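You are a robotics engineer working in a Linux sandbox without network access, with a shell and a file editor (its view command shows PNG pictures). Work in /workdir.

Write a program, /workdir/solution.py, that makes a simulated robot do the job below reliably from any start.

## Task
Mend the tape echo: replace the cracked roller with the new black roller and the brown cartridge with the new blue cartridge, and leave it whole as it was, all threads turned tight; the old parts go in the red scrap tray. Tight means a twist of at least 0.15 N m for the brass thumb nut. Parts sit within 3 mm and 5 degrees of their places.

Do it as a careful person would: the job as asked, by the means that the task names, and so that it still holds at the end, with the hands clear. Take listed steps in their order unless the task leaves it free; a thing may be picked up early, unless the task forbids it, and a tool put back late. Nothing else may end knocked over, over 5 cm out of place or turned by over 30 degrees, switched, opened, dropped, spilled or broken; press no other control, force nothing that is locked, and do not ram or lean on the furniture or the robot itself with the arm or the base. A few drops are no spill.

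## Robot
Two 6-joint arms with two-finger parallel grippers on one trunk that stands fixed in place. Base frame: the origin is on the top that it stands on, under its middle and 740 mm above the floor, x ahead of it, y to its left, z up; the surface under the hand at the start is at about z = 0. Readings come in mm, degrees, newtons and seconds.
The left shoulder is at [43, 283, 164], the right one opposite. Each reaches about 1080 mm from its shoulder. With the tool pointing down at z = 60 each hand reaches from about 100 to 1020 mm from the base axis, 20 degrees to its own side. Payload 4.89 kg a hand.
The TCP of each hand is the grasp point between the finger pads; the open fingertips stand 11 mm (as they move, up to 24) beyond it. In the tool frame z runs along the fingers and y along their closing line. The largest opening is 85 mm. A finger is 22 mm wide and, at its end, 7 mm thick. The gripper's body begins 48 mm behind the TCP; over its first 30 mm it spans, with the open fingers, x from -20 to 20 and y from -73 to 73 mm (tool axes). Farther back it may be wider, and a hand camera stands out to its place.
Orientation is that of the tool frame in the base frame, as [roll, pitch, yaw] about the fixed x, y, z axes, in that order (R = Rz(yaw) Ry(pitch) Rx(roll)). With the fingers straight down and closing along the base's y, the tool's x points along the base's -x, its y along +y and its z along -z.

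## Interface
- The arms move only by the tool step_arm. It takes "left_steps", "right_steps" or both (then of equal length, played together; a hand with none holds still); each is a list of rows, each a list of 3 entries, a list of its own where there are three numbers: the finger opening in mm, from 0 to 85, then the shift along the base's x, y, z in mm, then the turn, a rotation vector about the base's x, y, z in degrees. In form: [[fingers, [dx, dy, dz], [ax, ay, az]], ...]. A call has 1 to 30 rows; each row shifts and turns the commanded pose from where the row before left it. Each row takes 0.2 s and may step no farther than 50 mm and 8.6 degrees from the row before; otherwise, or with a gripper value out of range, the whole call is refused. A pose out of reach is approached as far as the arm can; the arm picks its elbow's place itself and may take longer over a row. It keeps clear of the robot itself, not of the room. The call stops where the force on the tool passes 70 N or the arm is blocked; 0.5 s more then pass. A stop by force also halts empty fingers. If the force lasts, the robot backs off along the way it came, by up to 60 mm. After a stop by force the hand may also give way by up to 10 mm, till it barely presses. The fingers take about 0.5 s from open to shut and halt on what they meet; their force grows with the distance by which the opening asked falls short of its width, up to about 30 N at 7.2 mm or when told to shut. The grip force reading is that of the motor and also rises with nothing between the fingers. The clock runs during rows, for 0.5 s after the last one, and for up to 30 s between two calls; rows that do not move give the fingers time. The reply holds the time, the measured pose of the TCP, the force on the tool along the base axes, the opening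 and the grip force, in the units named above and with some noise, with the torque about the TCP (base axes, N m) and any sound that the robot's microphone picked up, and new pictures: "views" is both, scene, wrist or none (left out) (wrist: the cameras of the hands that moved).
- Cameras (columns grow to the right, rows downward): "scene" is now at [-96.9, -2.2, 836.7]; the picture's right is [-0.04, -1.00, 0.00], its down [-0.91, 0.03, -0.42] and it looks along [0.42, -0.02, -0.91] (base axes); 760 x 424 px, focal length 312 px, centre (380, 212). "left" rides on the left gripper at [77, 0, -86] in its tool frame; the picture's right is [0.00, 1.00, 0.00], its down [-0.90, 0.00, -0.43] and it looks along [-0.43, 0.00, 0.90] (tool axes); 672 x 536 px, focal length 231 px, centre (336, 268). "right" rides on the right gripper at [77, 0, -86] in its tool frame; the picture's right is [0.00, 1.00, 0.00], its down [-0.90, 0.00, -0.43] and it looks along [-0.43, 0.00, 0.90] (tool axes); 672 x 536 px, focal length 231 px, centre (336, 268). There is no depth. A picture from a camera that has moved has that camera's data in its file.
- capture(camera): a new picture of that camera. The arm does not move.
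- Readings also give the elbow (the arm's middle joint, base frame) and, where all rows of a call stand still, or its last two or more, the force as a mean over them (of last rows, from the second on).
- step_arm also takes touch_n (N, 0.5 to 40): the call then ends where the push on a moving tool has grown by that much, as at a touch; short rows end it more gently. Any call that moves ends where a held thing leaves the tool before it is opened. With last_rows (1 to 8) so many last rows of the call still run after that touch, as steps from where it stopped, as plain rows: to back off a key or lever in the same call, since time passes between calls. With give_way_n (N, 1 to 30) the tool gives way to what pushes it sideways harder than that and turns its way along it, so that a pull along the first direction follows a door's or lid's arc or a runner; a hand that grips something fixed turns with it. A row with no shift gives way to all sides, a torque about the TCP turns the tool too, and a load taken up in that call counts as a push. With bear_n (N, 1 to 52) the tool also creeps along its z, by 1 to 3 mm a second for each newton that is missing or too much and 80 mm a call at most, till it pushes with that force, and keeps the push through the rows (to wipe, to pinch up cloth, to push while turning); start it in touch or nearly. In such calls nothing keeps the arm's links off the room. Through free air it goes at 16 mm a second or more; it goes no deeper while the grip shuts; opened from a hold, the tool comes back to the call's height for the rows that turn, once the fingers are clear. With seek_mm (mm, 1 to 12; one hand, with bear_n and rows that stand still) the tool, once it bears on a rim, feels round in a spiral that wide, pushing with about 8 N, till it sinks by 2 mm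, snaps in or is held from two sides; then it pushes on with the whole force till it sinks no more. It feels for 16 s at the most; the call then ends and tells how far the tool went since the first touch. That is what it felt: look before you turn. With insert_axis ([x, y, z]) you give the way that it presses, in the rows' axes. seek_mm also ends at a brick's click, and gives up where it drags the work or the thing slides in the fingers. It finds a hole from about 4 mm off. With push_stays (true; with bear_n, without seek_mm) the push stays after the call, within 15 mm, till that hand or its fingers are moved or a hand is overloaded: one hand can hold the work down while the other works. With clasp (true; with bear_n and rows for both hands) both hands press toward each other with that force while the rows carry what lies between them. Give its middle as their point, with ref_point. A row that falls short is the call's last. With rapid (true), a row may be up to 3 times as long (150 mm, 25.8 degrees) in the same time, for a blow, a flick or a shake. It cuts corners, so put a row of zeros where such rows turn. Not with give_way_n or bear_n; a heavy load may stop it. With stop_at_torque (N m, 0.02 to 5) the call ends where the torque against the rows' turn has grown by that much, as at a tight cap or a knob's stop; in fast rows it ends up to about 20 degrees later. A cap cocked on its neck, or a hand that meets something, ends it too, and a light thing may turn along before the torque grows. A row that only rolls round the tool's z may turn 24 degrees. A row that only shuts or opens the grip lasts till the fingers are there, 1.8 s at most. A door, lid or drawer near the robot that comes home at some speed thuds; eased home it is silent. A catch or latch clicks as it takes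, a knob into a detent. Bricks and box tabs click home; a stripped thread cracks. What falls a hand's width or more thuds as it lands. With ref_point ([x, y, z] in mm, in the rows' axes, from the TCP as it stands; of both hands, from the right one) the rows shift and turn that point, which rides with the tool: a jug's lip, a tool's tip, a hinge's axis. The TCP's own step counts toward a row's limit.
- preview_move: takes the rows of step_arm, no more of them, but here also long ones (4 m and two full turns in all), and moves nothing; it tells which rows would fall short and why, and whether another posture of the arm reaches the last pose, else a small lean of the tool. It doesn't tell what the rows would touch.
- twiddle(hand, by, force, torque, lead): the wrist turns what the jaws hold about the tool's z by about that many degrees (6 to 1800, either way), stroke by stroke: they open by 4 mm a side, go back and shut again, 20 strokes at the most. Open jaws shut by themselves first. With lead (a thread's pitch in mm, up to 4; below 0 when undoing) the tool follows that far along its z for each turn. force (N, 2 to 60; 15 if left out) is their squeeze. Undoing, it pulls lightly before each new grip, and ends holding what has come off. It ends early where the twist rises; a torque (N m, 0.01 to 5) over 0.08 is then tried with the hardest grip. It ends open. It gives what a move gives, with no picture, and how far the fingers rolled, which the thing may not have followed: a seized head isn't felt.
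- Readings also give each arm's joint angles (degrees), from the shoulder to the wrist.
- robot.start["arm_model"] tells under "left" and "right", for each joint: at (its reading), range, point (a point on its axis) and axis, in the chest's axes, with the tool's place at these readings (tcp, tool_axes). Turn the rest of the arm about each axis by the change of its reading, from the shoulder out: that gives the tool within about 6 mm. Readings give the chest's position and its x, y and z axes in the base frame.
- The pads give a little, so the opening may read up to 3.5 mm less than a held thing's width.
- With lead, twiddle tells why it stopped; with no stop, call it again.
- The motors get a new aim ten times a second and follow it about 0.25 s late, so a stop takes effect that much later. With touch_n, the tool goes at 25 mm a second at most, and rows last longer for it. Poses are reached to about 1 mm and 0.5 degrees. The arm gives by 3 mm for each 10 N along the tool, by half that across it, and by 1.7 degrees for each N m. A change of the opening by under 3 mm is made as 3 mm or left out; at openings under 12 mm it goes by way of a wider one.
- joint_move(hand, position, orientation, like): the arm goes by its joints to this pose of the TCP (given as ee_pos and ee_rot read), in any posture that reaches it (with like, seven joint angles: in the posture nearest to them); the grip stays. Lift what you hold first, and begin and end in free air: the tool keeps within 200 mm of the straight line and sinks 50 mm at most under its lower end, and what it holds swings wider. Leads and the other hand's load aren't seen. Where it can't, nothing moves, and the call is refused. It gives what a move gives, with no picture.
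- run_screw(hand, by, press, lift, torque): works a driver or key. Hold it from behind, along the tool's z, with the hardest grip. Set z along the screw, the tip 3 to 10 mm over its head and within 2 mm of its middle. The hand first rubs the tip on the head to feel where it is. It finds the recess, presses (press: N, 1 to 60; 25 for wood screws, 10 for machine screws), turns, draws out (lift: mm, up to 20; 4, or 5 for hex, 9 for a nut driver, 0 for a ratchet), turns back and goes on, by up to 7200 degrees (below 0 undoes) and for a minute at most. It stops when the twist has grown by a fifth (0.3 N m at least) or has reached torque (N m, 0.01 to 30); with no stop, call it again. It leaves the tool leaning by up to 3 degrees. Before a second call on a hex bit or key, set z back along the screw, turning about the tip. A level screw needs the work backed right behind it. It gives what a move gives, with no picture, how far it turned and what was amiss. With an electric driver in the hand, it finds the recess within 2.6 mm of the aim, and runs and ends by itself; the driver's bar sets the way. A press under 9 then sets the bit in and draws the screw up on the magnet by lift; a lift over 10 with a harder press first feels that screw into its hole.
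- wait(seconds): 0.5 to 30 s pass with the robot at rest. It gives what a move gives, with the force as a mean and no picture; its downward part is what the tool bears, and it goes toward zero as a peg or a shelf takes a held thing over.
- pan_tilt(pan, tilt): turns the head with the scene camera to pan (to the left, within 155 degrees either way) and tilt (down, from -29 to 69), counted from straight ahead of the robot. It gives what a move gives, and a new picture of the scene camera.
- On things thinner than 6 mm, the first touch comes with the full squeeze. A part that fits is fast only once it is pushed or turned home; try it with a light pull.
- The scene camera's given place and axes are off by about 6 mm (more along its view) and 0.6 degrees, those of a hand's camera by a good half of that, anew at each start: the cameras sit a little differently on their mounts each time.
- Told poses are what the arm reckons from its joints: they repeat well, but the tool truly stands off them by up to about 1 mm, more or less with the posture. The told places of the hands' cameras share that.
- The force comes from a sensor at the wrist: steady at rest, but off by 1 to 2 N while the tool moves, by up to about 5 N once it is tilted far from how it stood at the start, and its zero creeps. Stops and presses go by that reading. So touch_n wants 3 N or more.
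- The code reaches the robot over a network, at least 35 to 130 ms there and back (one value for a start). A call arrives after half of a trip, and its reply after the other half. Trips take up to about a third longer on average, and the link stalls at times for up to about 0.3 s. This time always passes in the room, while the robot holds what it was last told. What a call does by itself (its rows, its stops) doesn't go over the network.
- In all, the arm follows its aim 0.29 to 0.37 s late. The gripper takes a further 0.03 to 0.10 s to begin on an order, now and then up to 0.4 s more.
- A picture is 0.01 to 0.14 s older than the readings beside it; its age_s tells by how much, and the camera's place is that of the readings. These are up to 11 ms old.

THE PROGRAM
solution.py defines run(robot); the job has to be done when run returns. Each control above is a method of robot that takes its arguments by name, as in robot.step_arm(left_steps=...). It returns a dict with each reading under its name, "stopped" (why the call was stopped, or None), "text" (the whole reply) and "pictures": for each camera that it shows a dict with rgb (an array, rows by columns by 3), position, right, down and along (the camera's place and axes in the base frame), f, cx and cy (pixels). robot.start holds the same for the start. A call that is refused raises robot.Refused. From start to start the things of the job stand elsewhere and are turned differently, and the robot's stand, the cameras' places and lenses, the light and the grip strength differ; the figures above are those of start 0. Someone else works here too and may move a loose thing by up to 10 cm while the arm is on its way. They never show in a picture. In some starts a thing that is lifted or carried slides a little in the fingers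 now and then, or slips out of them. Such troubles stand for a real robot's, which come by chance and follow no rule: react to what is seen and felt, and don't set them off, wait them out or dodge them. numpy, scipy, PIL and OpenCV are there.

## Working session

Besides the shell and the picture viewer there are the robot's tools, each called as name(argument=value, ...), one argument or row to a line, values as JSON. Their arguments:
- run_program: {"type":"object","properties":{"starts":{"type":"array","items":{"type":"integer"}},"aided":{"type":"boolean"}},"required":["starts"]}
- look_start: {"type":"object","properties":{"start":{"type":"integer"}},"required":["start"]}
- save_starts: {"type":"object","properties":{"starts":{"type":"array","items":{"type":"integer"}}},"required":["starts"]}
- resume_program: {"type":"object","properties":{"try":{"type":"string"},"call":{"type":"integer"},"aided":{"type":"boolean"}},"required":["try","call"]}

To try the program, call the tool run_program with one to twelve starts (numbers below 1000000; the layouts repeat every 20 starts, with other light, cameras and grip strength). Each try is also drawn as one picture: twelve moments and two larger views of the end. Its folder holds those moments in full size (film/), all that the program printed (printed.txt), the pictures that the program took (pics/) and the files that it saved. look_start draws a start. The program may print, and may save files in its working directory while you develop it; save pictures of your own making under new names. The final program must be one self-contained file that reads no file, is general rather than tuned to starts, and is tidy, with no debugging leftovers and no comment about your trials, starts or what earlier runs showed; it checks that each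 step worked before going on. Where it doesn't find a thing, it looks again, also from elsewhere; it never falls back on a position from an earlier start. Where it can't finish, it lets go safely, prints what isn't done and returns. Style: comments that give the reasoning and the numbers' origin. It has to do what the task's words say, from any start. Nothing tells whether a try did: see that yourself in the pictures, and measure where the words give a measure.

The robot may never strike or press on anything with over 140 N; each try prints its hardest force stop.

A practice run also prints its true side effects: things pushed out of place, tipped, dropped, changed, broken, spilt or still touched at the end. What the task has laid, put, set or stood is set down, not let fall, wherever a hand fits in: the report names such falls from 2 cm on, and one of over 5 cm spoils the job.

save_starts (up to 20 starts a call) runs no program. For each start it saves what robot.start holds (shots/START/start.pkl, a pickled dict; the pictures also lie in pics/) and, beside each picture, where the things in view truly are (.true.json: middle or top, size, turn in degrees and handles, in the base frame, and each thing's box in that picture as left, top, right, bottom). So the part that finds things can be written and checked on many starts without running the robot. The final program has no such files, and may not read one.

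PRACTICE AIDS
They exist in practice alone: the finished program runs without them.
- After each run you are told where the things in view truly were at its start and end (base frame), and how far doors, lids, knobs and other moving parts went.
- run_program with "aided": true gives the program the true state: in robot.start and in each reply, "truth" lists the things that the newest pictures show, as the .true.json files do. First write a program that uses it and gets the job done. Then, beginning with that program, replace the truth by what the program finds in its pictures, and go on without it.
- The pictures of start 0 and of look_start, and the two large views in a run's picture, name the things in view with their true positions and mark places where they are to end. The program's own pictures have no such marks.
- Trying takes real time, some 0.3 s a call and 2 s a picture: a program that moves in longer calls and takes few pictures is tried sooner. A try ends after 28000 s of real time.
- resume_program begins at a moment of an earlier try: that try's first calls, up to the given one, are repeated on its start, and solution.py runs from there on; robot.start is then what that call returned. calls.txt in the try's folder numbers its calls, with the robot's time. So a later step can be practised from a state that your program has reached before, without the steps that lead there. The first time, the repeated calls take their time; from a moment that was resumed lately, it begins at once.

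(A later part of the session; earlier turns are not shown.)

```bash
cd /workdir; cat src/f_bench.py
```

```text
# ---------------------------------------------------------------------------------------------
# The bench: what stands where on the table
# ---------------------------------------------------------------------------------------------

CELL = 4.  # mm; the maps cover all that the working arm can reach in front of the robot
CELLS = np.stack(np.meshgrid(np.arange(0, 900, CELL), np.arange(-700, 800, CELL), [0.], indexing='ij'), -1)[:, :, 0]


def cell_of(points):
    index = np.round((np.asarray(points)[..., :2] - CELLS[0, 0, :2]) / CELL).astype(int)
    return tuple(np.moveaxis(np.clip(index, 0, np.array(CELLS.shape[:2]) - 1), -1, 0))


def disc(radius):
    size = 2 * int(np.ceil(radius / CELL)) + 1
    return cv2.getStructuringElement(cv2.MORPH_ELLIPSE, (size, size))


def height_map(solids):
    """The highest of the solids over each cell."""
    corners = [carry(pose, list(itertools.product(*box.T))) for pose, shape in solids for box in shape]
    heights = np.zeros(CELLS.shape[:2], np.float32)
    for box in sorted(corners, key=lambda box: box[:, 2].max()):
        cv2.fillConvexPoly(heights, cv2.convexHull(np.c_[cell_of(box)[::-1]].astype(np.int32)), box[:, 2].max())
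    return heights


def seen_from_above(view, layer, z, solids=()):
    """A layer of a picture laid out on the map at height z, and the cells that are in view."""
    points = CELLS + z * Z
    return view.pick(layer, view.project(points)), view.sees(points.reshape(-1, 3), solids).reshape(CELLS.shape[:2])


def best_rectangle(layer, seen, half_x, half_y):
    """The pose on the map of the rectangle along whose sides the layer steps up inward the most.

    The steps are capped, so that four faint sides count for more than one glaring one.
    """
    slope = [cv2.Sobel(layer, cv2.CV_32F, *order, ksize=5) / 32 for order in ((0, 1), (1, 0))]
    slope = np.nan_to_num(np.dstack(slope)) * cv2.erode(seen.astype(np.uint8), disc(8))[..., None]
    best = -np.inf, None
    for yaw in range(-90, 90, 4):
        fits, frame = 0, turn(Z, yaw)
        for axis in (0, 1):
            rim = rectangle(ORIGIN, half_x, half_y, ANY, 2)
            kernel = np.zeros((61, 61), np.float32)
            np.add.at(kernel, tuple(np.round(carry(frame, rim[:, :3])[:, :2].T / CELL + 30).astype(int)),
                      -rim[:, 6 + axis] / len(rim))
            fits += cv2.filter2D(np.clip(slope @ frame[:2, axis], -0.2, 0.2).astype(np.float32), -1, kernel)
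        cell = np.unravel_index(fits.argmax(), fits.shape)
        best = max(best, (fits[cell], standing(CELLS[cell], yaw)), key=lambda pair: pair[0])
    return best[1]


FLAT = [6, 6, 0.01, 0.01, 0.01, 5]  # slack of a thing that stands on the table
FREE = [5, 5, 5, 12, 12, 10]  # of a part that may lie any way
CERTAIN, LIKELY = 0.78, 0.6  # likenesses


class Bench:
    def __init__(self):
        self.echo = self.tray = self.board = self.leaflet = None
        self.nuts = [Part(f'{side} thumb nut', NUT, (28, y, 124.15)) for side, y in (('left', 85), ('right', -85))]
        self.cover, self.cap = Part('cover', COVER, (28, 0, 127.4)), Part('red cap', CAP, (11, -38, 102))
        self.rollers = [Part(name, kind, (11, -38, 89.5))
                        for name, kind in zip(('cracked roller', 'new roller'), ROLLERS)]
        self.cartridges = [Part(name, kind, (28, 32, 90))
                           for name, kind in zip(('brown cartridge', 'blue cartridge'), CARTRIDGES)]
        self.parts = [*self.nuts, self.cover, self.cap, *self.rollers, *self.cartridges]
        self.wood = np.zeros(5)  # the table's tint
        self.bare = np.zeros(CELLS.shape[:2], bool)  # where the table is known to be empty
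        self.clutter = np.full(CELLS.shape[:2], 280, np.float32)  # how high unknown things may stand

    def seat(self, part):
        return self.echo @ part.seat

    def offset(self, part):
        """How far a part lies from its seat: sideways, upward and in degrees."""
        off = inv(self.seat(part)) @ part.pose
        spin = 0 if part.kind.is_round else abs(wrap(heading(off), 180))
        return norm(off[:2, 3]), off[2, 3], max(tilt(off), spin)

    def supports(self, but=None):
        """The solids that a part can rest on."""
        fixed = [(self.echo, ECHO), (self.tray, TRAY), (self.board, BOARD)]
        loose = [(part.pose, part.kind.shape) for part in self.parts if part is not but]
        return [solid for solid in fixed + loose if solid[0] is not None]

    def solids(self, but=None):
        return self.supports(but) + ([] if self.leaflet is None else [(self.leaflet, LEAFLET)])

    def heights(self, but=None):
        return np.maximum(height_map(self.solids(but)), self.clutter)

    def painted(self, view, paint):
        if paint not in view.masks:
            view.masks[paint] = paint(*np.moveaxis(view.tint - self.wood, 2, 0)).astype(np.float32)
        return view.masks[paint]

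    def spots(self, view, kind):
        """The middles of the patches in a picture that have the paint and about the size of a kind."""
        mask = cv2.morphologyEx(self.painted(view, kind.paint).astype(np.uint8), cv2.MORPH_CLOSE, np.ones((3, 3)))
        _, _, stats, middles = cv2.connectedComponentsWithStats(mask)
        found = []
        for area, middle in zip(stats[1:, cv2.CC_STAT_AREA], middles[1:]):
            depth = carry(inv(view.pose), view.at_height(middle, 10))[2]
            if area > 5 and 0.12 < area * (depth / view.f / kind.width) ** 2 < 6:
                found.append(middle)
        return found

    def read_wood(self, views):
        """Bare wood makes up most of what lies within easy reach."""
        near = (abs(CELLS[..., 0] - 300) < 150) & (abs(CELLS[..., 1]) < 550)
        tints = [tint[seen & near] for tint, seen in (seen_from_above(view, view.tint[..., :3], 0) for view in views)]
        self.wood[:3] = np.median(np.vstack(tints), axis=0)

    def find_echo(self, views):
        """Two brass spots as far apart as the studs suggest a pose; the edges decide."""
        best = 0.3, None
        left, right = (nut.seat[:3, 3] for nut in self.nuts)
        for view in views:
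            spots = [view.at_height(spot, left[2]) for spot in self.spots(view, NUT)]
            for a, b in itertools.permutations(spots, 2):
                if abs(norm(a - b) - norm(left - right)) < 12:
                    yaw = np.degrees(np.arctan2(*(a - b)[1::-1])) - 90
                    guess = standing((a + b) / 2, yaw) @ shift(*-(left + right) / 2)
                    pose, found = self.fit_closed_echo([view], guess, FLAT, (5, 4, 3, 2, 2))
                    best = max(best, (found, pose), key=lambda pair: pair[0])
        self.echo = best[1]
        return self.echo is not None

    def fit_closed_echo(self, views, guess, slack, reaches, mount_slack=None):
        model = joined(deck_edges, placed(cover_marks, self.cover.seat))
        lid = [(guess @ self.cover.seat, COVER.shape[1:])]
        return fit(views, model, guess, slack, reaches, lid, mount_slack)

    def find_rectangle(self, views, layer_of, shape, model):
        """The pose of a flat thing that stands out in a layer of the pictures, or None."""
        best, (half_x, half_y, height) = (0.4, None), shape[:, 1].max(0)
        for view in views:
            guess = best_rectangle(*seen_from_above(view, layer_of(view), height, self.solids()), half_x, half_y)
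            pose, found = fit(views, model, guess, FLAT, (6, 4, 3, 2, 2), self.solids())
            best = max(best, (found, pose), key=lambda pair: pair[0])
        return best[1]

    def find_tray(self, views):
        self.tray = None
        self.tray = self.find_rectangle(views, lambda view: self.painted(view, scarlet), TRAY, tray_edges)
        return self.tray is not None

    def find_board(self, views):
        """The board is wood too, but paler and less red than the table; other hues are left out."""
        def paleness(view):
            red, yellow, light = np.moveaxis(view.tint - self.wood, 2, 0)[:3]
            return np.where((abs(red) < 0.3) & (abs(yellow) < 0.25), light - red, np.nan).astype(np.float32)

        self.board = None
        self.board = self.find_rectangle(views, paleness, BOARD, board_edges)

    def find_leaflet(self, views):
        """Its picture of the blue cartridge suggests a pose; the edges decide."""
        best, model, picture = (0.3, None), placed(leaflet_edges, LEAFLET_FACE), carry(LEAFLET_FACE, (215, 48, 0))
        for view in views:
            for spot, yaw in itertools.product(self.spots(view, CARTRIDGES[1]), range(-30, 31, 6)):
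                guess = standing(view.at_height(spot, picture[2]), yaw) @ shift(*-picture)
                pose, found = fit(views, model, guess, [10, 10, 2, 0.01, 0.01, 4], (6, 4, 3, 2))
                best = max(best, (found, pose), key=lambda pair: pair[0])
        self.leaflet = best[1]

    def map_table(self, views):
        """Mark the bare table, and how high the rest may stand.

        Glare and shadows move with the camera, so one picture with wood in it clears a cell.
        A small strange patch is a part, a large one a heap of cloth or, if that was not
        found, the leaflet.
        """
        bare, seen = np.zeros((2, *CELLS.shape[:2]), bool)
        for view in views:
            is_wood, in_view = seen_from_above(view, self.painted(view, wood), 0, self.solids())
            bare, seen = bare | (in_view & (is_wood > 0.5)), seen | in_view
        known = cv2.dilate((height_map(self.solids()) > 0).astype(np.uint8), disc(14)) > 0
        strange = seen & ~bare & ~known & (CELLS[..., 0] > 200)
        strange = cv2.morphologyEx(strange.astype(np.uint8), cv2.MORPH_OPEN, disc(8))
        strange = cv2.morphologyEx(strange, cv2.MORPH_CLOSE, disc(16))
        _, patches, stats, _ = cv2.connectedComponentsWithStats(strange)
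        small = stats[patches, cv2.CC_STAT_AREA] * CELL ** 2 < 85 ** 2
        self.clutter = (strange * np.where(small, 25, 280 if self.leaflet is None else 70)).astype(np.float32)
        self.bare = bare & (strange == 0)
        if self.leaflet is not None:  # the table ends behind it, and the floor is wood too
            self.bare &= carry(inv(self.leaflet), CELLS)[..., 0] < 190

    def paint_share(self, views, part, points):
        """For each row of points, how many show the part's paint in the pictures that see them."""
        flat, painted, seen = points.reshape(-1, 3), 0, 0
        for view in views:
            in_view = view.sees(flat, self.solids(part))
            painted += in_view * view.pick(self.painted(view, part.kind.paint), view.project(points)).ravel()
            seen += in_view
        painted, seen = (count.reshape(points.shape[:2]).sum(1) for count in (painted, seen))
        return painted / np.maximum(seen, 1.5 * points.shape[1])

    def suspects(self, views, part, near):
        """Points where a part might rest, going by its paint; the likeliest first."""
        kind, found = part.kind, []
        ground = height_map(self.supports(part))
        highest = cv2.dilate(ground, disc(100 if kind is COVER else kind.width / 2)) + kind.foot + 16
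        on_table = cv2.dilate((self.bare | (ground > 0)).astype(np.uint8), disc(44)) > 0
        decoys = [other.pose[:3, 3] for other in self.parts if other.pose is not None and other is not part]
        decoys += list(carry(self.echo, CONTROLS))
        patch = circle(ORIGIN, 0.36 * kind.width, ANY, 10)[:, :3]
        for view in views:
            for spot in self.spots(view, kind):
                points = np.array([view.at_height(spot, z) for z in np.arange(kind.foot - 2, 200, 3)])
                cells = cell_of(points)
                points = points[on_table[cells] & (points[:, 2] < highest[cells]) & view.sees(points, self.solids(part))]
                if len(points):
                    shares = self.paint_share(views, part, points[:, None] + patch)
                    best = points[shares > shares.max() - 0.02].mean(0)
                    on_cloth = self.clutter[cell_of(best)] > 25
                    found.append((shares.max() - norm((best - near)[:2]) / 600 - 0.5 * on_cloth, best))
        chosen = []
        for _, point in sorted(found, key=lambda pair: -pair[0]):
            if all(norm((point - other)[:2]) > 14 for other in chosen + decoys):
                chosen.append(point)
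        return chosen

    def refit(self, views, part, guess, slack, reaches=(5, 4, 3, 2, 2, 1.5)):
        """Fit a part to the pictures. Returns how like it they are, by edges and paint, and the pose."""
        kind = part.kind
        pose, found = fit(views, kind.edges, guess, slack, reaches, self.solids(part))
        core = carry(pose, 0.7 * kind.points[norm(kind.points, axis=1) < kind.width])
        return found * min(1, 0.3 + 2.5 * self.paint_share(views, part, core[None])[0]), pose

    def can_lie(self, part, pose):
        """A part neither floats, nor sinks into the table, nor takes the place of another."""
        points = carry(pose, part.kind.points)
        others = [(other.pose, other.kind.shape) for other in self.parts
                  if other.pose is not None and other is not part and COVER not in (other.kind, part.kind)]
        rests = (points[:, 2] - self.clutter[cell_of(points)]).min() < 13 or clearance(points, self.supports(part)) < 8
        return rests and points[:, 2].min() > -6 and clearance(carry(pose, 0.5 * part.kind.points), others) > 0

    def settle(self, views, part, guess, reaches=(5, 4, 3, 2, 2, 1.5)):
        """Fit a part freely; if it comes out nearly level, lying flat on what is under it is the likelier."""
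        likeness, pose = self.refit(views, part, guess, FREE, reaches)
        if part.kind.two_sided and tilt(pose) > 90:
            pose = pose @ turn(X, 180)
        if min(tilt(pose), 180 - tilt(pose)) < 16:
            level = shift(*pose[:3, 3]) @ inv(tipped(pose[:3, 2] * np.sign(pose[2, 2]))) @ shift(*-pose[:3, 3]) @ pose
            points = carry(level, part.kind.points)
            gaps = points[:, 2].min() - np.array([0, TRAY_FLOOR if self.over(self.tray, TRAY, pose) else 0,
                                                  8 if self.over(self.board, BOARD, pose) else 0])
            gap = gaps[abs(gaps).argmin()]
            level, play = (raised(level, -gap), 0.3) if abs(gap) < 3 else (level, 4)
            flat = self.refit(views, part, level, [4, 4, play, 0.01, 0.01, 4], (3, 2, 2, 1.5))
            if flat[0] > likeness - 0.07:
                likeness, pose = flat
        return likeness * (1 if self.can_lie(part, pose) else 0.4), pose

    @staticmethod
    def over(frame, shape, pose):
        return frame is not None and (abs(carry(inv(frame), pose[:3, 3])[:2]) < shape[:, 1, :2].max(0)).all()

    def identify(self, views, part, guess):
        """The likeness and pose of a part near the guess: as guessed, on its seat, or lying any way."""
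        wide = (part.kind.width / 4, part.kind.width / 6, 4, 3, 2, 2, 1.5)

        def starts():
            yield guess
            if norm((self.seat(part) - guess)[:2, 3]) < 20:
                yield from (raised(self.seat(part), up) for up in (0, 5))
            for point in self.suspects(views, part, guess[:3, 3])[:3]:
                yield from (shift(*point) @ attitude for attitude in part.kind.attitudes())
            middle = shift(*best[1][:3, 3])  # by now a better middle than the paint gives
            yield from (middle @ attitude for attitude in part.kind.attitudes())

        best = 0, guess
        for start in starts():
            likeness, pose = self.settle(views, part, start, wide if best[0] else wide[2:])
            if tilt(pose) > 90 and likeness > 0.3:  # a bare outline fits either way up
                upright = self.settle(views, part, pose @ turn(X, 180))
                likeness, pose = upright if upright[0] > likeness - 0.1 else (likeness, pose)
            best = max(best, (likeness, pose), key=lambda pair: pair[0])
            if best[0] > CERTAIN:
                break
        return best
```

```bash
cd /workdir; cat src/m_arm.py src/z_dev.py
```

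```text
# ---------------------------------------------------------------------------------------------
# An arm: where it can go, and moving it
# ---------------------------------------------------------------------------------------------

class Setback(Exception):
    """A step did not work out; it may be tried again."""


class OutOfReach(Setback):
    """The arm would not get there, and has not moved."""


class Lost(Setback):
    """A part was looked for everywhere and not found."""


def lean_and_yaw(tool):
    """Split a tool's orientation into its lean from straight down (rotation vector) and its yaw."""
    lean = tipped(-tool[:3, 2])
    return untwist(lean)[3:], heading(inv(lean) @ tool @ inv(DOWN))


class Arm:
    LINK_RADIUS = 58  # of the wrist's housings and the forearm
    WRIST_ROLL = 165  # of the 175 degrees that the last joint has either way

    def __init__(self, robot, side):
        self.robot, self.side, self.reply = robot, side, robot.start
        model, chest = robot.start['arm_model'][side], shift(*robot.start['chest position'])
        chest[:3, :3] = np.array(robot.start['chest axes']).T
        self.driven = [i for i, axis in enumerate(model['axis']) if norm(axis) > 0.5]
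        self.axes = unit(np.array(model['axis'])[self.driven] @ chest[:3, :3].T)
        self.pivots = carry(chest, model['point'])[self.driven]
        self.rest, self.limits = np.array(model['at'])[self.driven], np.array(model['range'])[self.driven]
        self.rest_tool = shift(*model['tcp'])
        self.rest_tool[:3, :3] = Rotation.from_matrix(np.array(model['tool_axes']).T).as_matrix()
        self.rest_tool = chest @ self.rest_tool
        self.base = self.pivots[0] * (1, 1, 0)
        self.aim, self.grip = self.pose, 85.
        self.mount = np.eye(4)  # how the camera truly sits, against its told place

    def read(self, name):
        return np.array(self.reply[f'{self.side}_{name}'], float)

    @property
    def pose(self):
        pose = shift(*self.read('ee_pos'))
        pose[:3, :3] = Rotation.from_euler('xyz', self.read('ee_rot'), degrees=True).as_matrix()
        return pose

    @property
    def joints(self):
        return self.read('joint angles')[self.driven]

    def radius(self, point):
        return norm((point - self.base)[..., :2], axis=-1)

    def forward(self, joints):
        """The tool's pose and the joints' pivots and axes at these angles."""
        turns = Rotation.from_rotvec(self.axes * (joints - self.rest)[:, None], degrees=True).as_matrix()
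        chain, pivots, axes = np.eye(4), [], []
        for rotation, pivot, axis in zip(turns, self.pivots, self.axes):
            pivots.append(carry(chain, pivot))
            axes.append(chain[:3, :3] @ axis)
            link = shift(*(pivot - rotation @ pivot))
            link[:3, :3] = rotation
            chain = chain @ link
        return chain @ self.rest_tool, np.array(pivots), np.array(axes)

    def solve(self, tool):
        """Joint angles for a tool pose, in the posture that the arm started in, or None."""
        joints = self.rest.copy()
        here, there = (pose[:3, 3] - self.base for pose in (self.rest_tool, tool))
        swing = np.degrees(np.arctan2(np.cross(here, there)[2], here[:2] @ there[:2]))
        joints[0] += swing * self.axes[0, 2]
        joints[5] += wrap(lean_and_yaw(tool)[1] - lean_and_yaw(self.forward(joints)[0])[1]) * self.axes[5, 2]
        for _ in range(25):
            pose, pivots, axes = self.forward(joints)
            error = np.r_[tool[:3, 3] - pose[:3, 3], untwist(tool @ inv(pose))[3:]]
            if norm(error) < 0.3:
                joints[5] = wrap(joints[5])
                inside = ((joints > self.limits[:, 0] + 5) & (joints < self.limits[:, 1] - 5)).all()
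                straight_wrist = abs(np.sin(np.radians(joints[4]))) < 0.3
                return joints if inside and not straight_wrist and abs(joints[5]) < self.WRIST_ROLL else None
            slope = np.c_[np.radians(np.cross(axes, pose[:3, 3] - pivots)), axes].T
            step = np.linalg.solve(slope.T @ slope + 1e-3 * np.eye(6), slope.T @ error)
            joints += step / max(1, abs(step).max() / 25)
        return None

    def posture(self, tool):
        """As solve, but None also where the hand or the wrist would come too near the arm's own base."""
        if self.radius(tool[:3, 3]) < 170 or self.radius(carry(tool, -220 * Z)) < 250:
            return None
        return self.solve(tool)

    def link_points(self, joints):
        """Points along the middle of the forearm and the wrist."""
        tool, pivots, _ = self.forward(joints)
        wrist = pivots[5] - 100 * tool[:3, 2]
        chain = [pivots[2], pivots[3], pivots[4], wrist, pivots[5] - 30 * tool[:3, 2]]
        return np.vstack([np.linspace(a, b, int(norm(b - a) / 30) + 2) for a, b in zip(chain, chain[1:])])

    def line(self, start, end, pace, turn_pace=8., berth=260.):
        """Poses from start to end, pace mm apart at most.

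        The yaw goes the way round that keeps the last joint inside its range, and the path bends
        round the arm's own base at the distance berth.
        """
        (lean_a, yaw_a), (lean_b, yaw_b) = lean_and_yaw(start), lean_and_yaw(end)
        yaw = wrap(yaw_b - yaw_a)
        if abs(yaw) > 1 or norm(end[:3, 3] - start[:3, 3]) > 60:
            first, last = self.joints if start is self.aim else self.solve(start), self.solve(end)
            if first is not None and last is not None:
                needed = (last[5] - first[5]) * self.axes[5, 2] + (last[0] - first[0]) * self.axes[0, 2]
                yaw += 360 * round((needed - yaw) / 360)
        only_roll = np.allclose(start[:3, 2:], end[:3, 2:], atol=0.02)
        count = int(max(1, np.ceil(norm(end[:3, 3] - start[:3, 3]) / pace),
                        np.ceil((abs(yaw) + norm(lean_b - lean_a)) / (16 if only_roll else turn_pace))))
        nearest = min(berth, self.radius(start[:3, 3]), self.radius(end[:3, 3]))
        poses = []
        for t in np.arange(1, count + 1) / count:
            point = start[:3, 3] + t * (end[:3, 3] - start[:3, 3])
            point[:2] += (point - self.base)[:2] * max(0, nearest / self.radius(point) - 1)
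            poses.append(shift(*point) @ turn(lean_a + t * (lean_b - lean_a), 1) @ turn(Z, yaw_a + t * yaw) @ DOWN)
        return poses

    def rows(self, poses, grips=None):
        """Rows through these poses, and the aim after them.

        The robot keeps one decimal of each step, so every step is rounded here and the next one
        makes up for it.
        """
        aim, rows = self.aim.copy(), []
        for pose, grip in zip(poses, grips or itertools.repeat(self.grip)):
            step = np.round(pose[:3, 3] - aim[:3, 3], 1)
            spin = np.round(untwist(pose @ inv(aim))[3:], 1)
            aim[:3, 3] += step
            aim[:3, :3] = turn(spin, 1)[:3, :3] @ aim[:3, :3]
            rows.append([float(grip), step.tolist(), spin.tolist()])
        return rows, aim

    def can_follow(self, poses):
        """Ask the robot whether the arm gets through these poses without meeting itself."""
        poses = poses[::-1][::len(poses) // 30 + 1][::-1]
        try:
            text = self.robot.preview_move(**{f'{self.side}_steps': self.rows(poses)[0]})['text']
        except self.robot.Refused:
            return False
        return 'fall short' not in text

    def run(self, poses, grips=None, **options):
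        """Follow the poses, one a row. Returns why the robot stopped, or None."""
        for i in range(0, len(poses), 30):
            rows, aim = self.rows(poses[i:i + 30], grips and grips[i:i + 30])
            self.reply = self.robot.step_arm(**{f'{self.side}_steps': rows}, **options)
            self.aim, self.grip = aim, rows[-1][0]
            short = 'out of reach' in self.reply['text']
            if self.reply['stopped'] or short or 'bear_n' in options:
                self.aim = self.pose
            if self.reply['stopped'] or short:
                return self.reply['stopped'] or 'out of reach'
        return None

    def follow(self, poses, grips=None):
        """Follow poses through free air; any stop is a setback."""
        stopped = self.run(poses, grips)
        if stopped:
            raise Setback(stopped)
        # In free air the tool rests within 1 mm and 0.5 degrees of its aim; beyond that my reckoning is off.
        off = untwist(inv(self.aim) @ self.pose)
        if (norm(off[:3]) > 1.2 or norm(off[3:5]) > 0.5) and norm(self.read('contact_force')) < 3:
            self.aim = self.pose

    def go(self, goal, pace=40.):
        self.follow(self.line(self.aim, goal, pace) + [goal])

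    def swing_to(self, bearing, radius):
        """Swing the whole arm round its base, at its height, to this bearing and radius."""
        start, out = self.aim, (self.aim[:3, 3] - self.base) * (1, 1, 0)
        swing, stretch = bearing - np.degrees(np.arctan2(out[1], out[0])), (radius - norm(out)) * unit(out)
        self.follow([standing(self.base, share * swing) @ shift(*(share * stretch - self.base)) @ start
                     for share in np.arange(1, 46) / 45])

    def fingers(self, opening):
        self.run([self.aim] * 3, [opening] * 3)
        return float(self.read('width'))

    def twiddle(self, **options):
        self.reply = self.robot.twiddle(hand=self.side, **options)
        self.aim, self.grip = self.pose, min(85., round(float(self.read('width'))))
        return self.reply['text']

    def look(self):
        picture = self.robot.capture(camera=self.side)['pictures'][self.side]
        return View(picture, self.mount, [(self.pose, hand_shape(self.read('width')))])


# ======== development only ========
import pickle, time, traceback, builtins
np.set_printoptions(precision=2, suppress=True, linewidth=200)
_S = dict(log=None, robot=None)
def _say(*a): builtins.print(*a, file=_S['log'], flush=True)
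def print(*a):
    _say('PRINT', *a)
    if not _S.get('quiet'): builtins.print(*a)
def note(tag, name, score=None, pose=None, *more):
    r = _S['robot']; s = ''
    if pose is not None:
        s = '%s tilt %.1f yaw %.1f' % (pose[:3, 3].round(1), tilt(pose), heading(pose))
        key = {'echo': 'green tape', 'red cap': 'roller cap', 'new roller': 'black roller'}.get(name, name.split()[-1] if 'nut' in name else name)
        ts = [t for t in (r.truth or []) if key in t['name'] and 'centre' in t]
        if ts:
            off = {'nut': -1.6, 'cover': -20.4, 'green tape': 65, 'roller cap': .5}.get(key, 0)
            c = carry(pose, off * Z); t = min(ts, key=lambda t: norm(t['centre'] - c))
            s += ' | err %s t%s y%s' % ((c - t['centre']).round(1), t['tilt'], t['yaw'])
    m = _S['mender']; b = m.bench
    if r.f: pickle.dump(('note', dict(tag=tag, name=name, score=score, pose=pose, n=r.n), dict(echo=b.echo, tray=b.tray, board=b.board, leaflet=b.leaflet, wood=b.wood, poses=[p.pose for p in b.parts],
        mount=m.arm.mount, held=m.held and m.held.name, hold=m.hold, maps=(b.bare, b.clutter) if tag == 'done' else None)), r.f); r.f.flush()
    _say('  *', r.n, tag, name, '' if score is None else '%.2f' % score, s, *[np.round(m, 2) for m in more])
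class _Rec:
    def __init__(s, robot):
        s.r = robot; s.start = robot.start; s.Refused = robot.Refused; s.n = 0; s.truth = robot.start.get('truth'); s.f = open('rec.pkl', 'wb')
        s.keep('start', {}, robot.start)
    def keep(s, name, k, r):
        if s.f:
            r = dict(r); r['pictures'] = {c: {a: b for a, b in p.items() if a != 'rgb'} for c, p in (r.get('pictures') or {}).items()}
            pickle.dump((name, k, r), s.f); s.f.flush()
    def __getattr__(s, name):
        def call(**k):
            s.n += 1
            try: r = getattr(s.r, name)(**k)
            except s.Refused as e:
                _say(s.n, name, 'REFUSED', e); s.keep(name, k, {'refused': str(e)}); raise
            s.keep(name, k, r)
            if name == 'capture': s.truth = r.get('truth')
            elif name == 'preview_move':
                if 'fall short' in r['text']: _say(s.n, 'preview', r['text'][:200].replace('\n', ' '))
            else:
                h = 'right' if 'right_steps' in k or k.get('hand') == 'right' else 'left'
                ex = [x[:110] for x in r['text'].split('\n') if not x.startswith(('left_', 'right_', 'time_s', 'chest', 'head pan', 'left joints', 'right joints', 'stopped in', 'left elbow', 'right elbow'))]
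                _say(s.n, 't%.0f' % r['time_s'], name[:4], len(k.get(h + '_steps', ())), *['%s=%s' % (a, b) for a, b in k.items() if 'steps' not in a], r[h + '_ee_pos'], r[h + '_ee_rot'], 'F', r[h + '_contact_force'], 'w', r[h + '_width'], (r['stopped'] or '')[:90], *ex)
            return r
        return call
_init = Mender.__init__
def _init2(s, robot): _init(s, robot); _S['mender'] = s
Mender.__init__ = _init2
_run = run
def run(robot):
    _S['log'] = _S['log'] or open('log.txt', 'w'); _S['robot'] = _Rec(robot); t = time.process_time()
    try: _run(_S['robot'])
    except Exception: print(traceback.format_exc()[-900:])
    _say('cpu', time.process_time() - t)
```

```bash
cd /workdir; cat src/n_hand.py
```

```text
# ---------------------------------------------------------------------------------------------
# The working hand: getting about, finding a part, taking it and setting it down
# ---------------------------------------------------------------------------------------------

class Hand:
    HOVER = 40  # mm back along the tool from where it grips
    # Places from which the hand's camera sees all that the arm can reach: from high up, and nearer.
    HIGH = (430, 400, 500, 0), (430, 120, 500, 0), (350, -100, 490, -50)
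    LOW = (400, 560, 300, 30), (450, 330, 300, 0), (280, 200, 300, 0), (420, 0, 300, 0), (220, -120, 300, -90), (
        380, -260, 300, -45)

    def __init__(self, robot):
        self.robot, self.arm, self.bench = robot, Arm(robot, 'left'), Bench()
        self.held = None  # the part between the fingers
        self.hold = np.eye(4)  # its pose in the tool frame

    # ----- getting about

    def bulk(self, opening=None):
        """Points all over the hand and what it holds, in the tool frame."""
        points = hull_points(hand_shape(self.arm.read('width') if opening is None else opening), 11)
        return np.vstack([points, carry(self.hold, self.held.kind.points)]) if self.held else points

    def ceiling(self):
        """A map of the height that is safe to pass at.

        A load goes low, so that it would not fall far; the empty hand keeps well clear. Both pass
        over a part (21 mm at most) that someone may have moved.
        """
        heights = cv2.dilate(self.bench.heights(self.held), disc(18))
        return np.maximum(heights, 20) + (12 if self.held else 22)

    @staticmethod
    def rise_needed(tool, bulk, ceiling):
        points = carry(tool, bulk)
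        return (ceiling[cell_of(points)] - points[:, 2]).max()

    def cleared(self, tool):
        return raised(tool, max(0, self.rise_needed(tool, self.bulk(85), self.ceiling())))

    def route(self, goal, opening=None):
        """Poses that take the tool up, over all that is in the way, and down to the goal."""
        start, ceiling = self.arm.aim, self.ceiling()
        bulk = np.vstack([self.bulk(), self.bulk(opening)])
        berth = 340 if self.held is self.bench.cover else 260
        poses = np.array([start] + self.arm.line(start, goal, 10, 4, berth))
        if self.held:
            poses[:, 2, 3] = min(start[2, 3], goal[2, 3])
        lowest = poses[:, 2, 3] + [max(0, self.rise_needed(pose, bulk, ceiling)) for pose in poses]
        lowest[0] = max(lowest[0], start[2, 3])
        # Ramps in place of steps, as the arm lags and would cut corners.
        steps = [untwist(inv(a) @ b)[3:] for a, b in zip(poses, poses[1:])]
        along = np.r_[0, np.cumsum(norm(np.diff(poses[:, :2, 3], axis=0), axis=1) + norm(steps, axis=1))]
        poses[:, 2, 3] = (lowest - 1.5 * abs(along - along[:, None])).max(1)
        pace = 28 if self.held else 45
        path = self.arm.line(start, poses[0], pace) + [poses[0]] if poses[0, 2, 3] > start[2, 3] + 1 else [poses[0]]
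        for pose, following in zip(poses[1:], poses[2:]):
            step = untwist(inv(path[-1]) @ following)
            if norm(step[:3]) > pace or norm(step[3:]) > 8.3:
                path.append(pose)
        path += [poses[-1]] * 2
        return path + self.arm.line(poses[-1], goal, pace) + [goal] if poses[-1, 2, 3] > goal[2, 3] + 0.1 else path

    def travel(self, goal, opening=None):
        """Go to the goal. The fingers change their opening only once they have risen clear."""
        path = self.route(goal, opening)
        if not self.arm.can_follow(path):
            raise OutOfReach('the arm cannot get there')
        rising = sum(norm(pose[:2, 3] - path[0][:2, 3]) < 0.5 for pose in path[:len(path) // 2])
        later = self.arm.grip if opening is None else opening
        self.arm.follow(path, [self.arm.grip] * rising + [later] * (len(path) - rising))

    def has_room(self, tool, openings, part, margin):
        """Whether the hand and the arm fit in at this pose, with the part itself left out."""
        points = carry(tool, np.vstack([hull_points(hand_shape(opening), 7) for opening in openings]))
        if points[:, 2].min() < min(margin, 0.8) or (self.bench.clutter[cell_of(points)] > points[:, 2] + 25).any():
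            return False
        if clearance(points, self.bench.solids(part)) < margin:
            return False
        joints = self.arm.posture(tool)
        if joints is None:
            return False
        links, heights = self.arm.link_points(joints), cv2.dilate(self.bench.heights(part), disc(Arm.LINK_RADIUS))
        return (links[:, 2] - heights[cell_of(links)]).min() > Arm.LINK_RADIUS

    def feel(self, goal, force=5., expected=0., pace=4.):
        """Go straight to the goal, or as far as a touch. Returns the distance that was left.

        The force reading is noisy in motion, so a touch that comes earlier than expected mm from
        the goal counts only if it comes again at the same place.
        """
        way, left = unit(goal[:3, 3] - self.arm.aim[:3, 3]), np.inf
        for _ in range(4):
            stopped = self.arm.run(self.arm.line(self.arm.aim, goal, pace), touch_n=force)
            if stopped and 'force on the tool changed' not in stopped:
                raise Setback(stopped)
            before, left = left, (goal[:3, 3] - self.arm.pose[:3, 3]) @ way
            if not stopped or left < expected or before - left < 0.7:
                break
        return left

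    # ----- finding a part

    def look(self):
        if self.held:
            self.held.pose = self.arm.pose @ self.hold
        return self.arm.look()

    def look_from(self, tool):
        """A picture from this pose, as a list that is empty if the arm cannot get there."""
        if self.arm.posture(tool) is None:
            return []
        try:
            self.travel(tool, None if self.held else 85)
        except OutOfReach:
            return []
        return [self.look()]

    def close_views(self, point, spread, height, count, part=None):
        """Pictures of what lies within spread of a point, from near by and from different sides."""
        ceiling, bulk, options = self.ceiling(), self.bulk(None if self.held else 85), []
        ring = point + circle(ORIGIN, spread, ANY, 8)[:, :3]
        now = lean_and_yaw(self.arm.aim)[1]
        for yaw, ahead, aside in itertools.product(range(-180, 180, 30), (0, 70), (0, -60, 60)):
            tool = standing(point, yaw) @ shift(ahead, aside, height + ahead / 2) @ DOWN
            tool = raised(tool, max(0, self.rise_needed(tool, bulk, ceiling)))
            eye = carry(tool, CAMERA)
            unseen = hidden(ring, eye, self.bench.solids(part) + [(tool, hand_shape(85))]).mean()
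            cost = norm(eye - point) + 300 * unseen + 0.15 * abs(wrap(yaw - now)) + 0.2 * abs(yaw) + 0.3 * abs(aside)
            options.append((cost, eye, tool))
        views = []
        for _, eye, tool in sorted(options, key=lambda option: option[0]):
            if len(views) < count and all(norm(eye - view.eye) > 70 for view in views):
                views += self.look_from(tool)
        return views

    def inspect(self, part, guess):
        """Look closely for a part round the guess. Returns whether its pose is now known.

        A find that is doubtful, or far from the middle of the pictures, has to stand a second look.
        """
        for again in range(3):
            height = (90 if part.kind is COVER else 65) + 12 * (again % 2)
            views = self.close_views(guess[:3, 3], part.kind.width / 2, height, 2, part)
            if len(views) < 2:
                return False
            likeness, pose = self.bench.identify(views, part, guess)
            note('inspect', part.name, likeness, pose)
            if likeness < LIKELY:
                return False
            off = norm(pose[:3, 3] - guess[:3, 3])
            if (likeness > CERTAIN and off < 30) or (again and off < 3):
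                part.pose = pose
                if pose[2, 3] > DECK:
                    self.check_echo(views, part)
                return True
            guess = pose
        return False

    def check_echo(self, views, measured):
        """The echo may slide a little when it is worked on; seated parts go with it, save one just measured."""
        bench = self.bench
        solids = [(part.pose, part.kind.shape) for part in bench.parts if part.pose is not None]
        echo, found = fit(views, deck_edges, bench.echo, [3, 3, 0.01, 0.01, 0.01, 1], (8, 6, 4, 3, 2, 1.5), solids)
        note('echo', 'echo', found, echo, untwist(inv(bench.echo) @ echo))
        if found > 0.5:
            for part in bench.parts:
                if part is not measured and part.pose is not None and bench.offset(part)[0] < 4:
                    part.pose = echo @ inv(bench.echo) @ part.pose
            bench.echo = echo

    def overview(self, places):
        """Pictures from these places (x, y, z, yaw), each raised as far as is needed."""
        tools = [self.cleared(standing(place[:3], place[3]) @ DOWN) for place in places]
        return [view for tool in tools for view in self.look_from(tool)]

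    def search(self, part, views, near):
        return any(self.inspect(part, shift(*point)) for point in self.bench.suspects(views, part, near[:3, 3])[:4])

    def locate(self, part):
        """Find a part: where it was last, else wherever its paint shows from higher up."""
        last, part.pose = part.pose, None
        if last is not None and self.inspect(part, last):
            return
        for places in (self.HIGH, self.LOW):
            if self.search(part, self.overview(places), self.bench.echo if last is None else last):
                return
        raise Lost(f'the {part.name} is not to be seen')

    def confirm(self, part):
        """Make sure with one more picture that a part still lies as found."""
        likeness, pose = self.bench.refit([self.look()], part, part.pose, [2, 2, 0.05, 0.1, 0.1, 2], (3, 2, 1.5))
        note('confirm', part.name, likeness, pose)
        if likeness < 0.4:
            raise Setback(f'the {part.name} has moved')
        part.pose = pose

    # ----- taking a part

    def grip_at(self, part, grip, width):
        """The opening with which the hand gets to this grip, and the tool's pose, or None."""
        for spare, lift in itertools.product((14, 9), (0, 1, 2)):
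            tool = part.pose @ grip @ shift(z=-lift)
            if self.has_room(tool, (width, width + spare), part, 0.8):
                hover = tool @ shift(z=-self.HOVER)
                if not self.has_room(hover, (width + spare,), part, 3):
                    return None
                reachable = self.arm.can_follow(self.route(hover, width + spare) + [tool])
                return (grip @ shift(z=-lift), width, width + spare) if reachable else None
        return None

    def working_grip(self, part):
        """A grip from straight above on a part that stands upright, or None."""
        if tilt(part.pose) > 5:
            return None
        kind, yaw = part.kind, heading(part.pose)
        wanted = heading(self.bench.echo) - yaw if kind.is_round else 0 if abs(yaw) < 90 else 180
        for spin in sorted(range(-180, 180, 15 if kind.is_round else 180), key=abs):
            found = self.grip_at(part, kind.grip(wanted + spin), kind.width)
            if found:
                return found
        return None

    def righting_grip(self, part):
        """The grip that brings a part nearest to upright when it is set down again, or None.

        The hand may lean by 50 degrees to take and by 30 to set down, so a part on its side needs
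        one such move and one that lies upside down needs two.
        """
        kind, options = part.kind, []
        spins = range(0, 360, 15 if kind.is_round or kind is COVER else 90)
        for spin, pitch in itertools.product(spins, range(-180, 180, 10)):
            tool = part.pose @ kind.grip(spin, pitch)
            lean, askew = angle(tool[:3, 2], -Z), abs(90 - angle(tool[:3, 1], Z))
            if lean < 52:
                cost = lean + askew + abs(pitch) + 3 * max(0, abs(pitch) - 30) + 0.05 * abs(lean_and_yaw(tool)[1])
                options.append((cost, spin, pitch, lean))
        for _, spin, pitch, lean in sorted(options)[:150]:
            low_side = np.sign((part.pose @ kind.grip(spin, pitch) @ DOWN)[2, 0])
            for depth, side in ((None, 0), (kind.depth - 2, 3), (1, 5), (1, 7)):
                found = self.grip_at(part, kind.grip(spin, pitch, depth, low_side * side), kind.span(spin))
                if found:
                    return found
        return None

    def grasp(self, part, grip, width, opening):
        """Close the fingers on a part, looking at it twice more on the way."""
        self.travel(part.pose @ grip @ shift(z=-self.HOVER), opening)
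        self.confirm(part)
        self.arm.go(part.pose @ grip @ shift(z=-self.HOVER + 8))
        short = self.feel(part.pose @ grip, 6, 2)
        if short > 3.5:
            raise Setback(f'the fingers met something above the {part.name}')
        if short > 0.9:
            self.arm.go(self.arm.pose @ shift(z=-1.5))
        self.confirm(part)
        self.close_on(part, width)

    def close_on(self, part, width):
        if not -4.5 < self.arm.fingers(0) - width < 3.5:
            self.arm.fingers(min(85, width + 14))
            raise Setback(f'the fingers missed the {part.name}')
        # The pads centre the part and square it up; its frame is spun to face the hand.
        hold = inv(self.arm.pose) @ part.pose
        spin = heading(inv(hold) @ inv(DOWN)) if tilt(part.pose) < 60 else 0
        hold = hold @ turn(Z, spin if part.kind.is_round else 180 * round(spin / 180))
        hold[1, 3] = 0
        self.held, self.hold = part, hold

    def draw(self, distance, force=25.):
        """Lift the held part slowly along its own axis, off whatever it sits on or in."""
        axis = (self.arm.aim @ self.hold)[:3, 2] if tilt(self.arm.aim @ self.hold) < 5 else Z
        if self.feel(shift(*distance * axis) @ self.arm.aim, force) > 4:
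            raise Setback(f'the {self.held.name} is stuck')

    def check_hold(self, view):
        """Measure how the held part sits: it can slide along the pads, and swivel between them."""
        part, tool = self.held, self.arm.pose
        results = []
        for swivel in (0, -12, 12):
            guess = tool @ shift(*self.hold[:3, 3]) @ turn(Y, swivel) @ shift(*-self.hold[:3, 3]) @ self.hold
            spin = 3 if part.kind is COVER else 0.3
            results.append(fit([view], part.kind.edges, guess, [3, 0.5, 2, 0.5, 8, spin], (4, 3, 2, 2, 1.5, 1.5)))
        pose, found = max(results, key=lambda result: result[1] + 0.05 * (result is results[0]))
        note('hold', part.name, found, pose, untwist(inv(tool @ self.hold) @ pose))
        if found > 0.4:
            self.hold = inv(tool) @ pose

    # ----- setting a part down

    def landing(self, empty, level, margin):
        """The tool's pose that sets the held part down near by, on empty cells with a margin round it."""
        part, here = self.held, self.arm.pose @ self.hold
        room = cv2.distanceTransform(empty.astype(np.uint8), cv2.DIST_L2, 5) * CELL
        lean = -untwist(tipped((DOWN @ self.hold)[:3, 2]))[3:]
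        attitude = turn(lean * min(1, 30 / max(norm(lean), 1e-6)), 1) @ DOWN
        attitude = shift(*-(attitude @ self.hold)[:3, 3] * (1, 1, 0)) @ attitude
        attitude = raised(attitude, level - carry(attitude, self.bulk())[:, 2].min())
        footprint = np.unique(np.round(carry(attitude @ self.hold, part.kind.points) * (1, 1, 0) / CELL), axis=0) * CELL
        width, now = self.arm.read('width'), lean_and_yaw(self.arm.aim)[1]
        places = CELLS[::2, ::2][room[::2, ::2] > margin + part.kind.width / 2]
        options = []
        for yaw in range(-180, 180, 15):
            free = room[cell_of(places[:, None] + carry(turn(Z, yaw), footprint))].min(1)
            cost = norm((places - here[:3, 3])[:, :2], axis=1) + 0.4 * abs(wrap(yaw - now)) + 0.4 * abs(yaw)
            cost -= 3 * np.minimum(free, 2 * margin)
            options += [(c, yaw, tuple(place)) for c, place in zip(cost[free > margin], places[free > margin])]
        for _, yaw, place in sorted(options)[:3000:3]:
            tool = standing(place, yaw) @ attitude
            if self.has_room(raised(tool, 5), (width + 16,), part, 3) and self.arm.can_follow(self.route(tool)):
                return tool
        return None

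    def set_down(self, tool):
        """Lower the held part till it is felt to stand, and let go."""
        self.travel(raised(tool, 16))
        short = self.feel(raised(tool, -6), 4, 9)
        if short > 6 + 12:
            raise Setback(f'something is in the way of the {self.held.name}')
        self.let_go()

    def let_go(self):
        part = self.held
        part.pose = self.arm.pose @ self.hold
        self.held = None
        self.arm.fingers(min(85, round(float(self.arm.read('width'))) + 12))
        self.arm.go(self.arm.aim @ shift(z=-self.HOVER), pace=15)

    def park(self):
        """Set the held part down on the bare table, with room for the fingers round it."""
        bench, is_cover = self.bench, self.held.kind is COVER
        empty = bench.bare & (bench.heights(self.held) == 0) & (CELLS[..., 0] > 130)
        empty &= (self.arm.radius(CELLS) > 225) & (norm(CELLS - self.arm.base * (1, -1, 1), axis=2) > 225)
        for margin in (14, 6) if is_cover else (35, 20):
            tool = self.landing(empty, 0, margin)
            if tool is not None:
                return self.set_down(tool)
        raise Setback(f'there is no room for the {self.held.name}')

    def take(self, part):
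        """Get a part that has just been located into the working grip; if it lies badly, move it first."""
        for _ in range(5):
            grip = self.working_grip(part)
            if grip:
                return self.grasp(part, *grip)
            grip = self.righting_grip(part)
            if not grip:
                raise Setback(f'the fingers cannot get at the {part.name}')
            self.grasp(part, *grip)
            self.draw(15)
            self.park()
            self.locate(part)
        raise Setback(f'the {part.name} does not stay upright')
```

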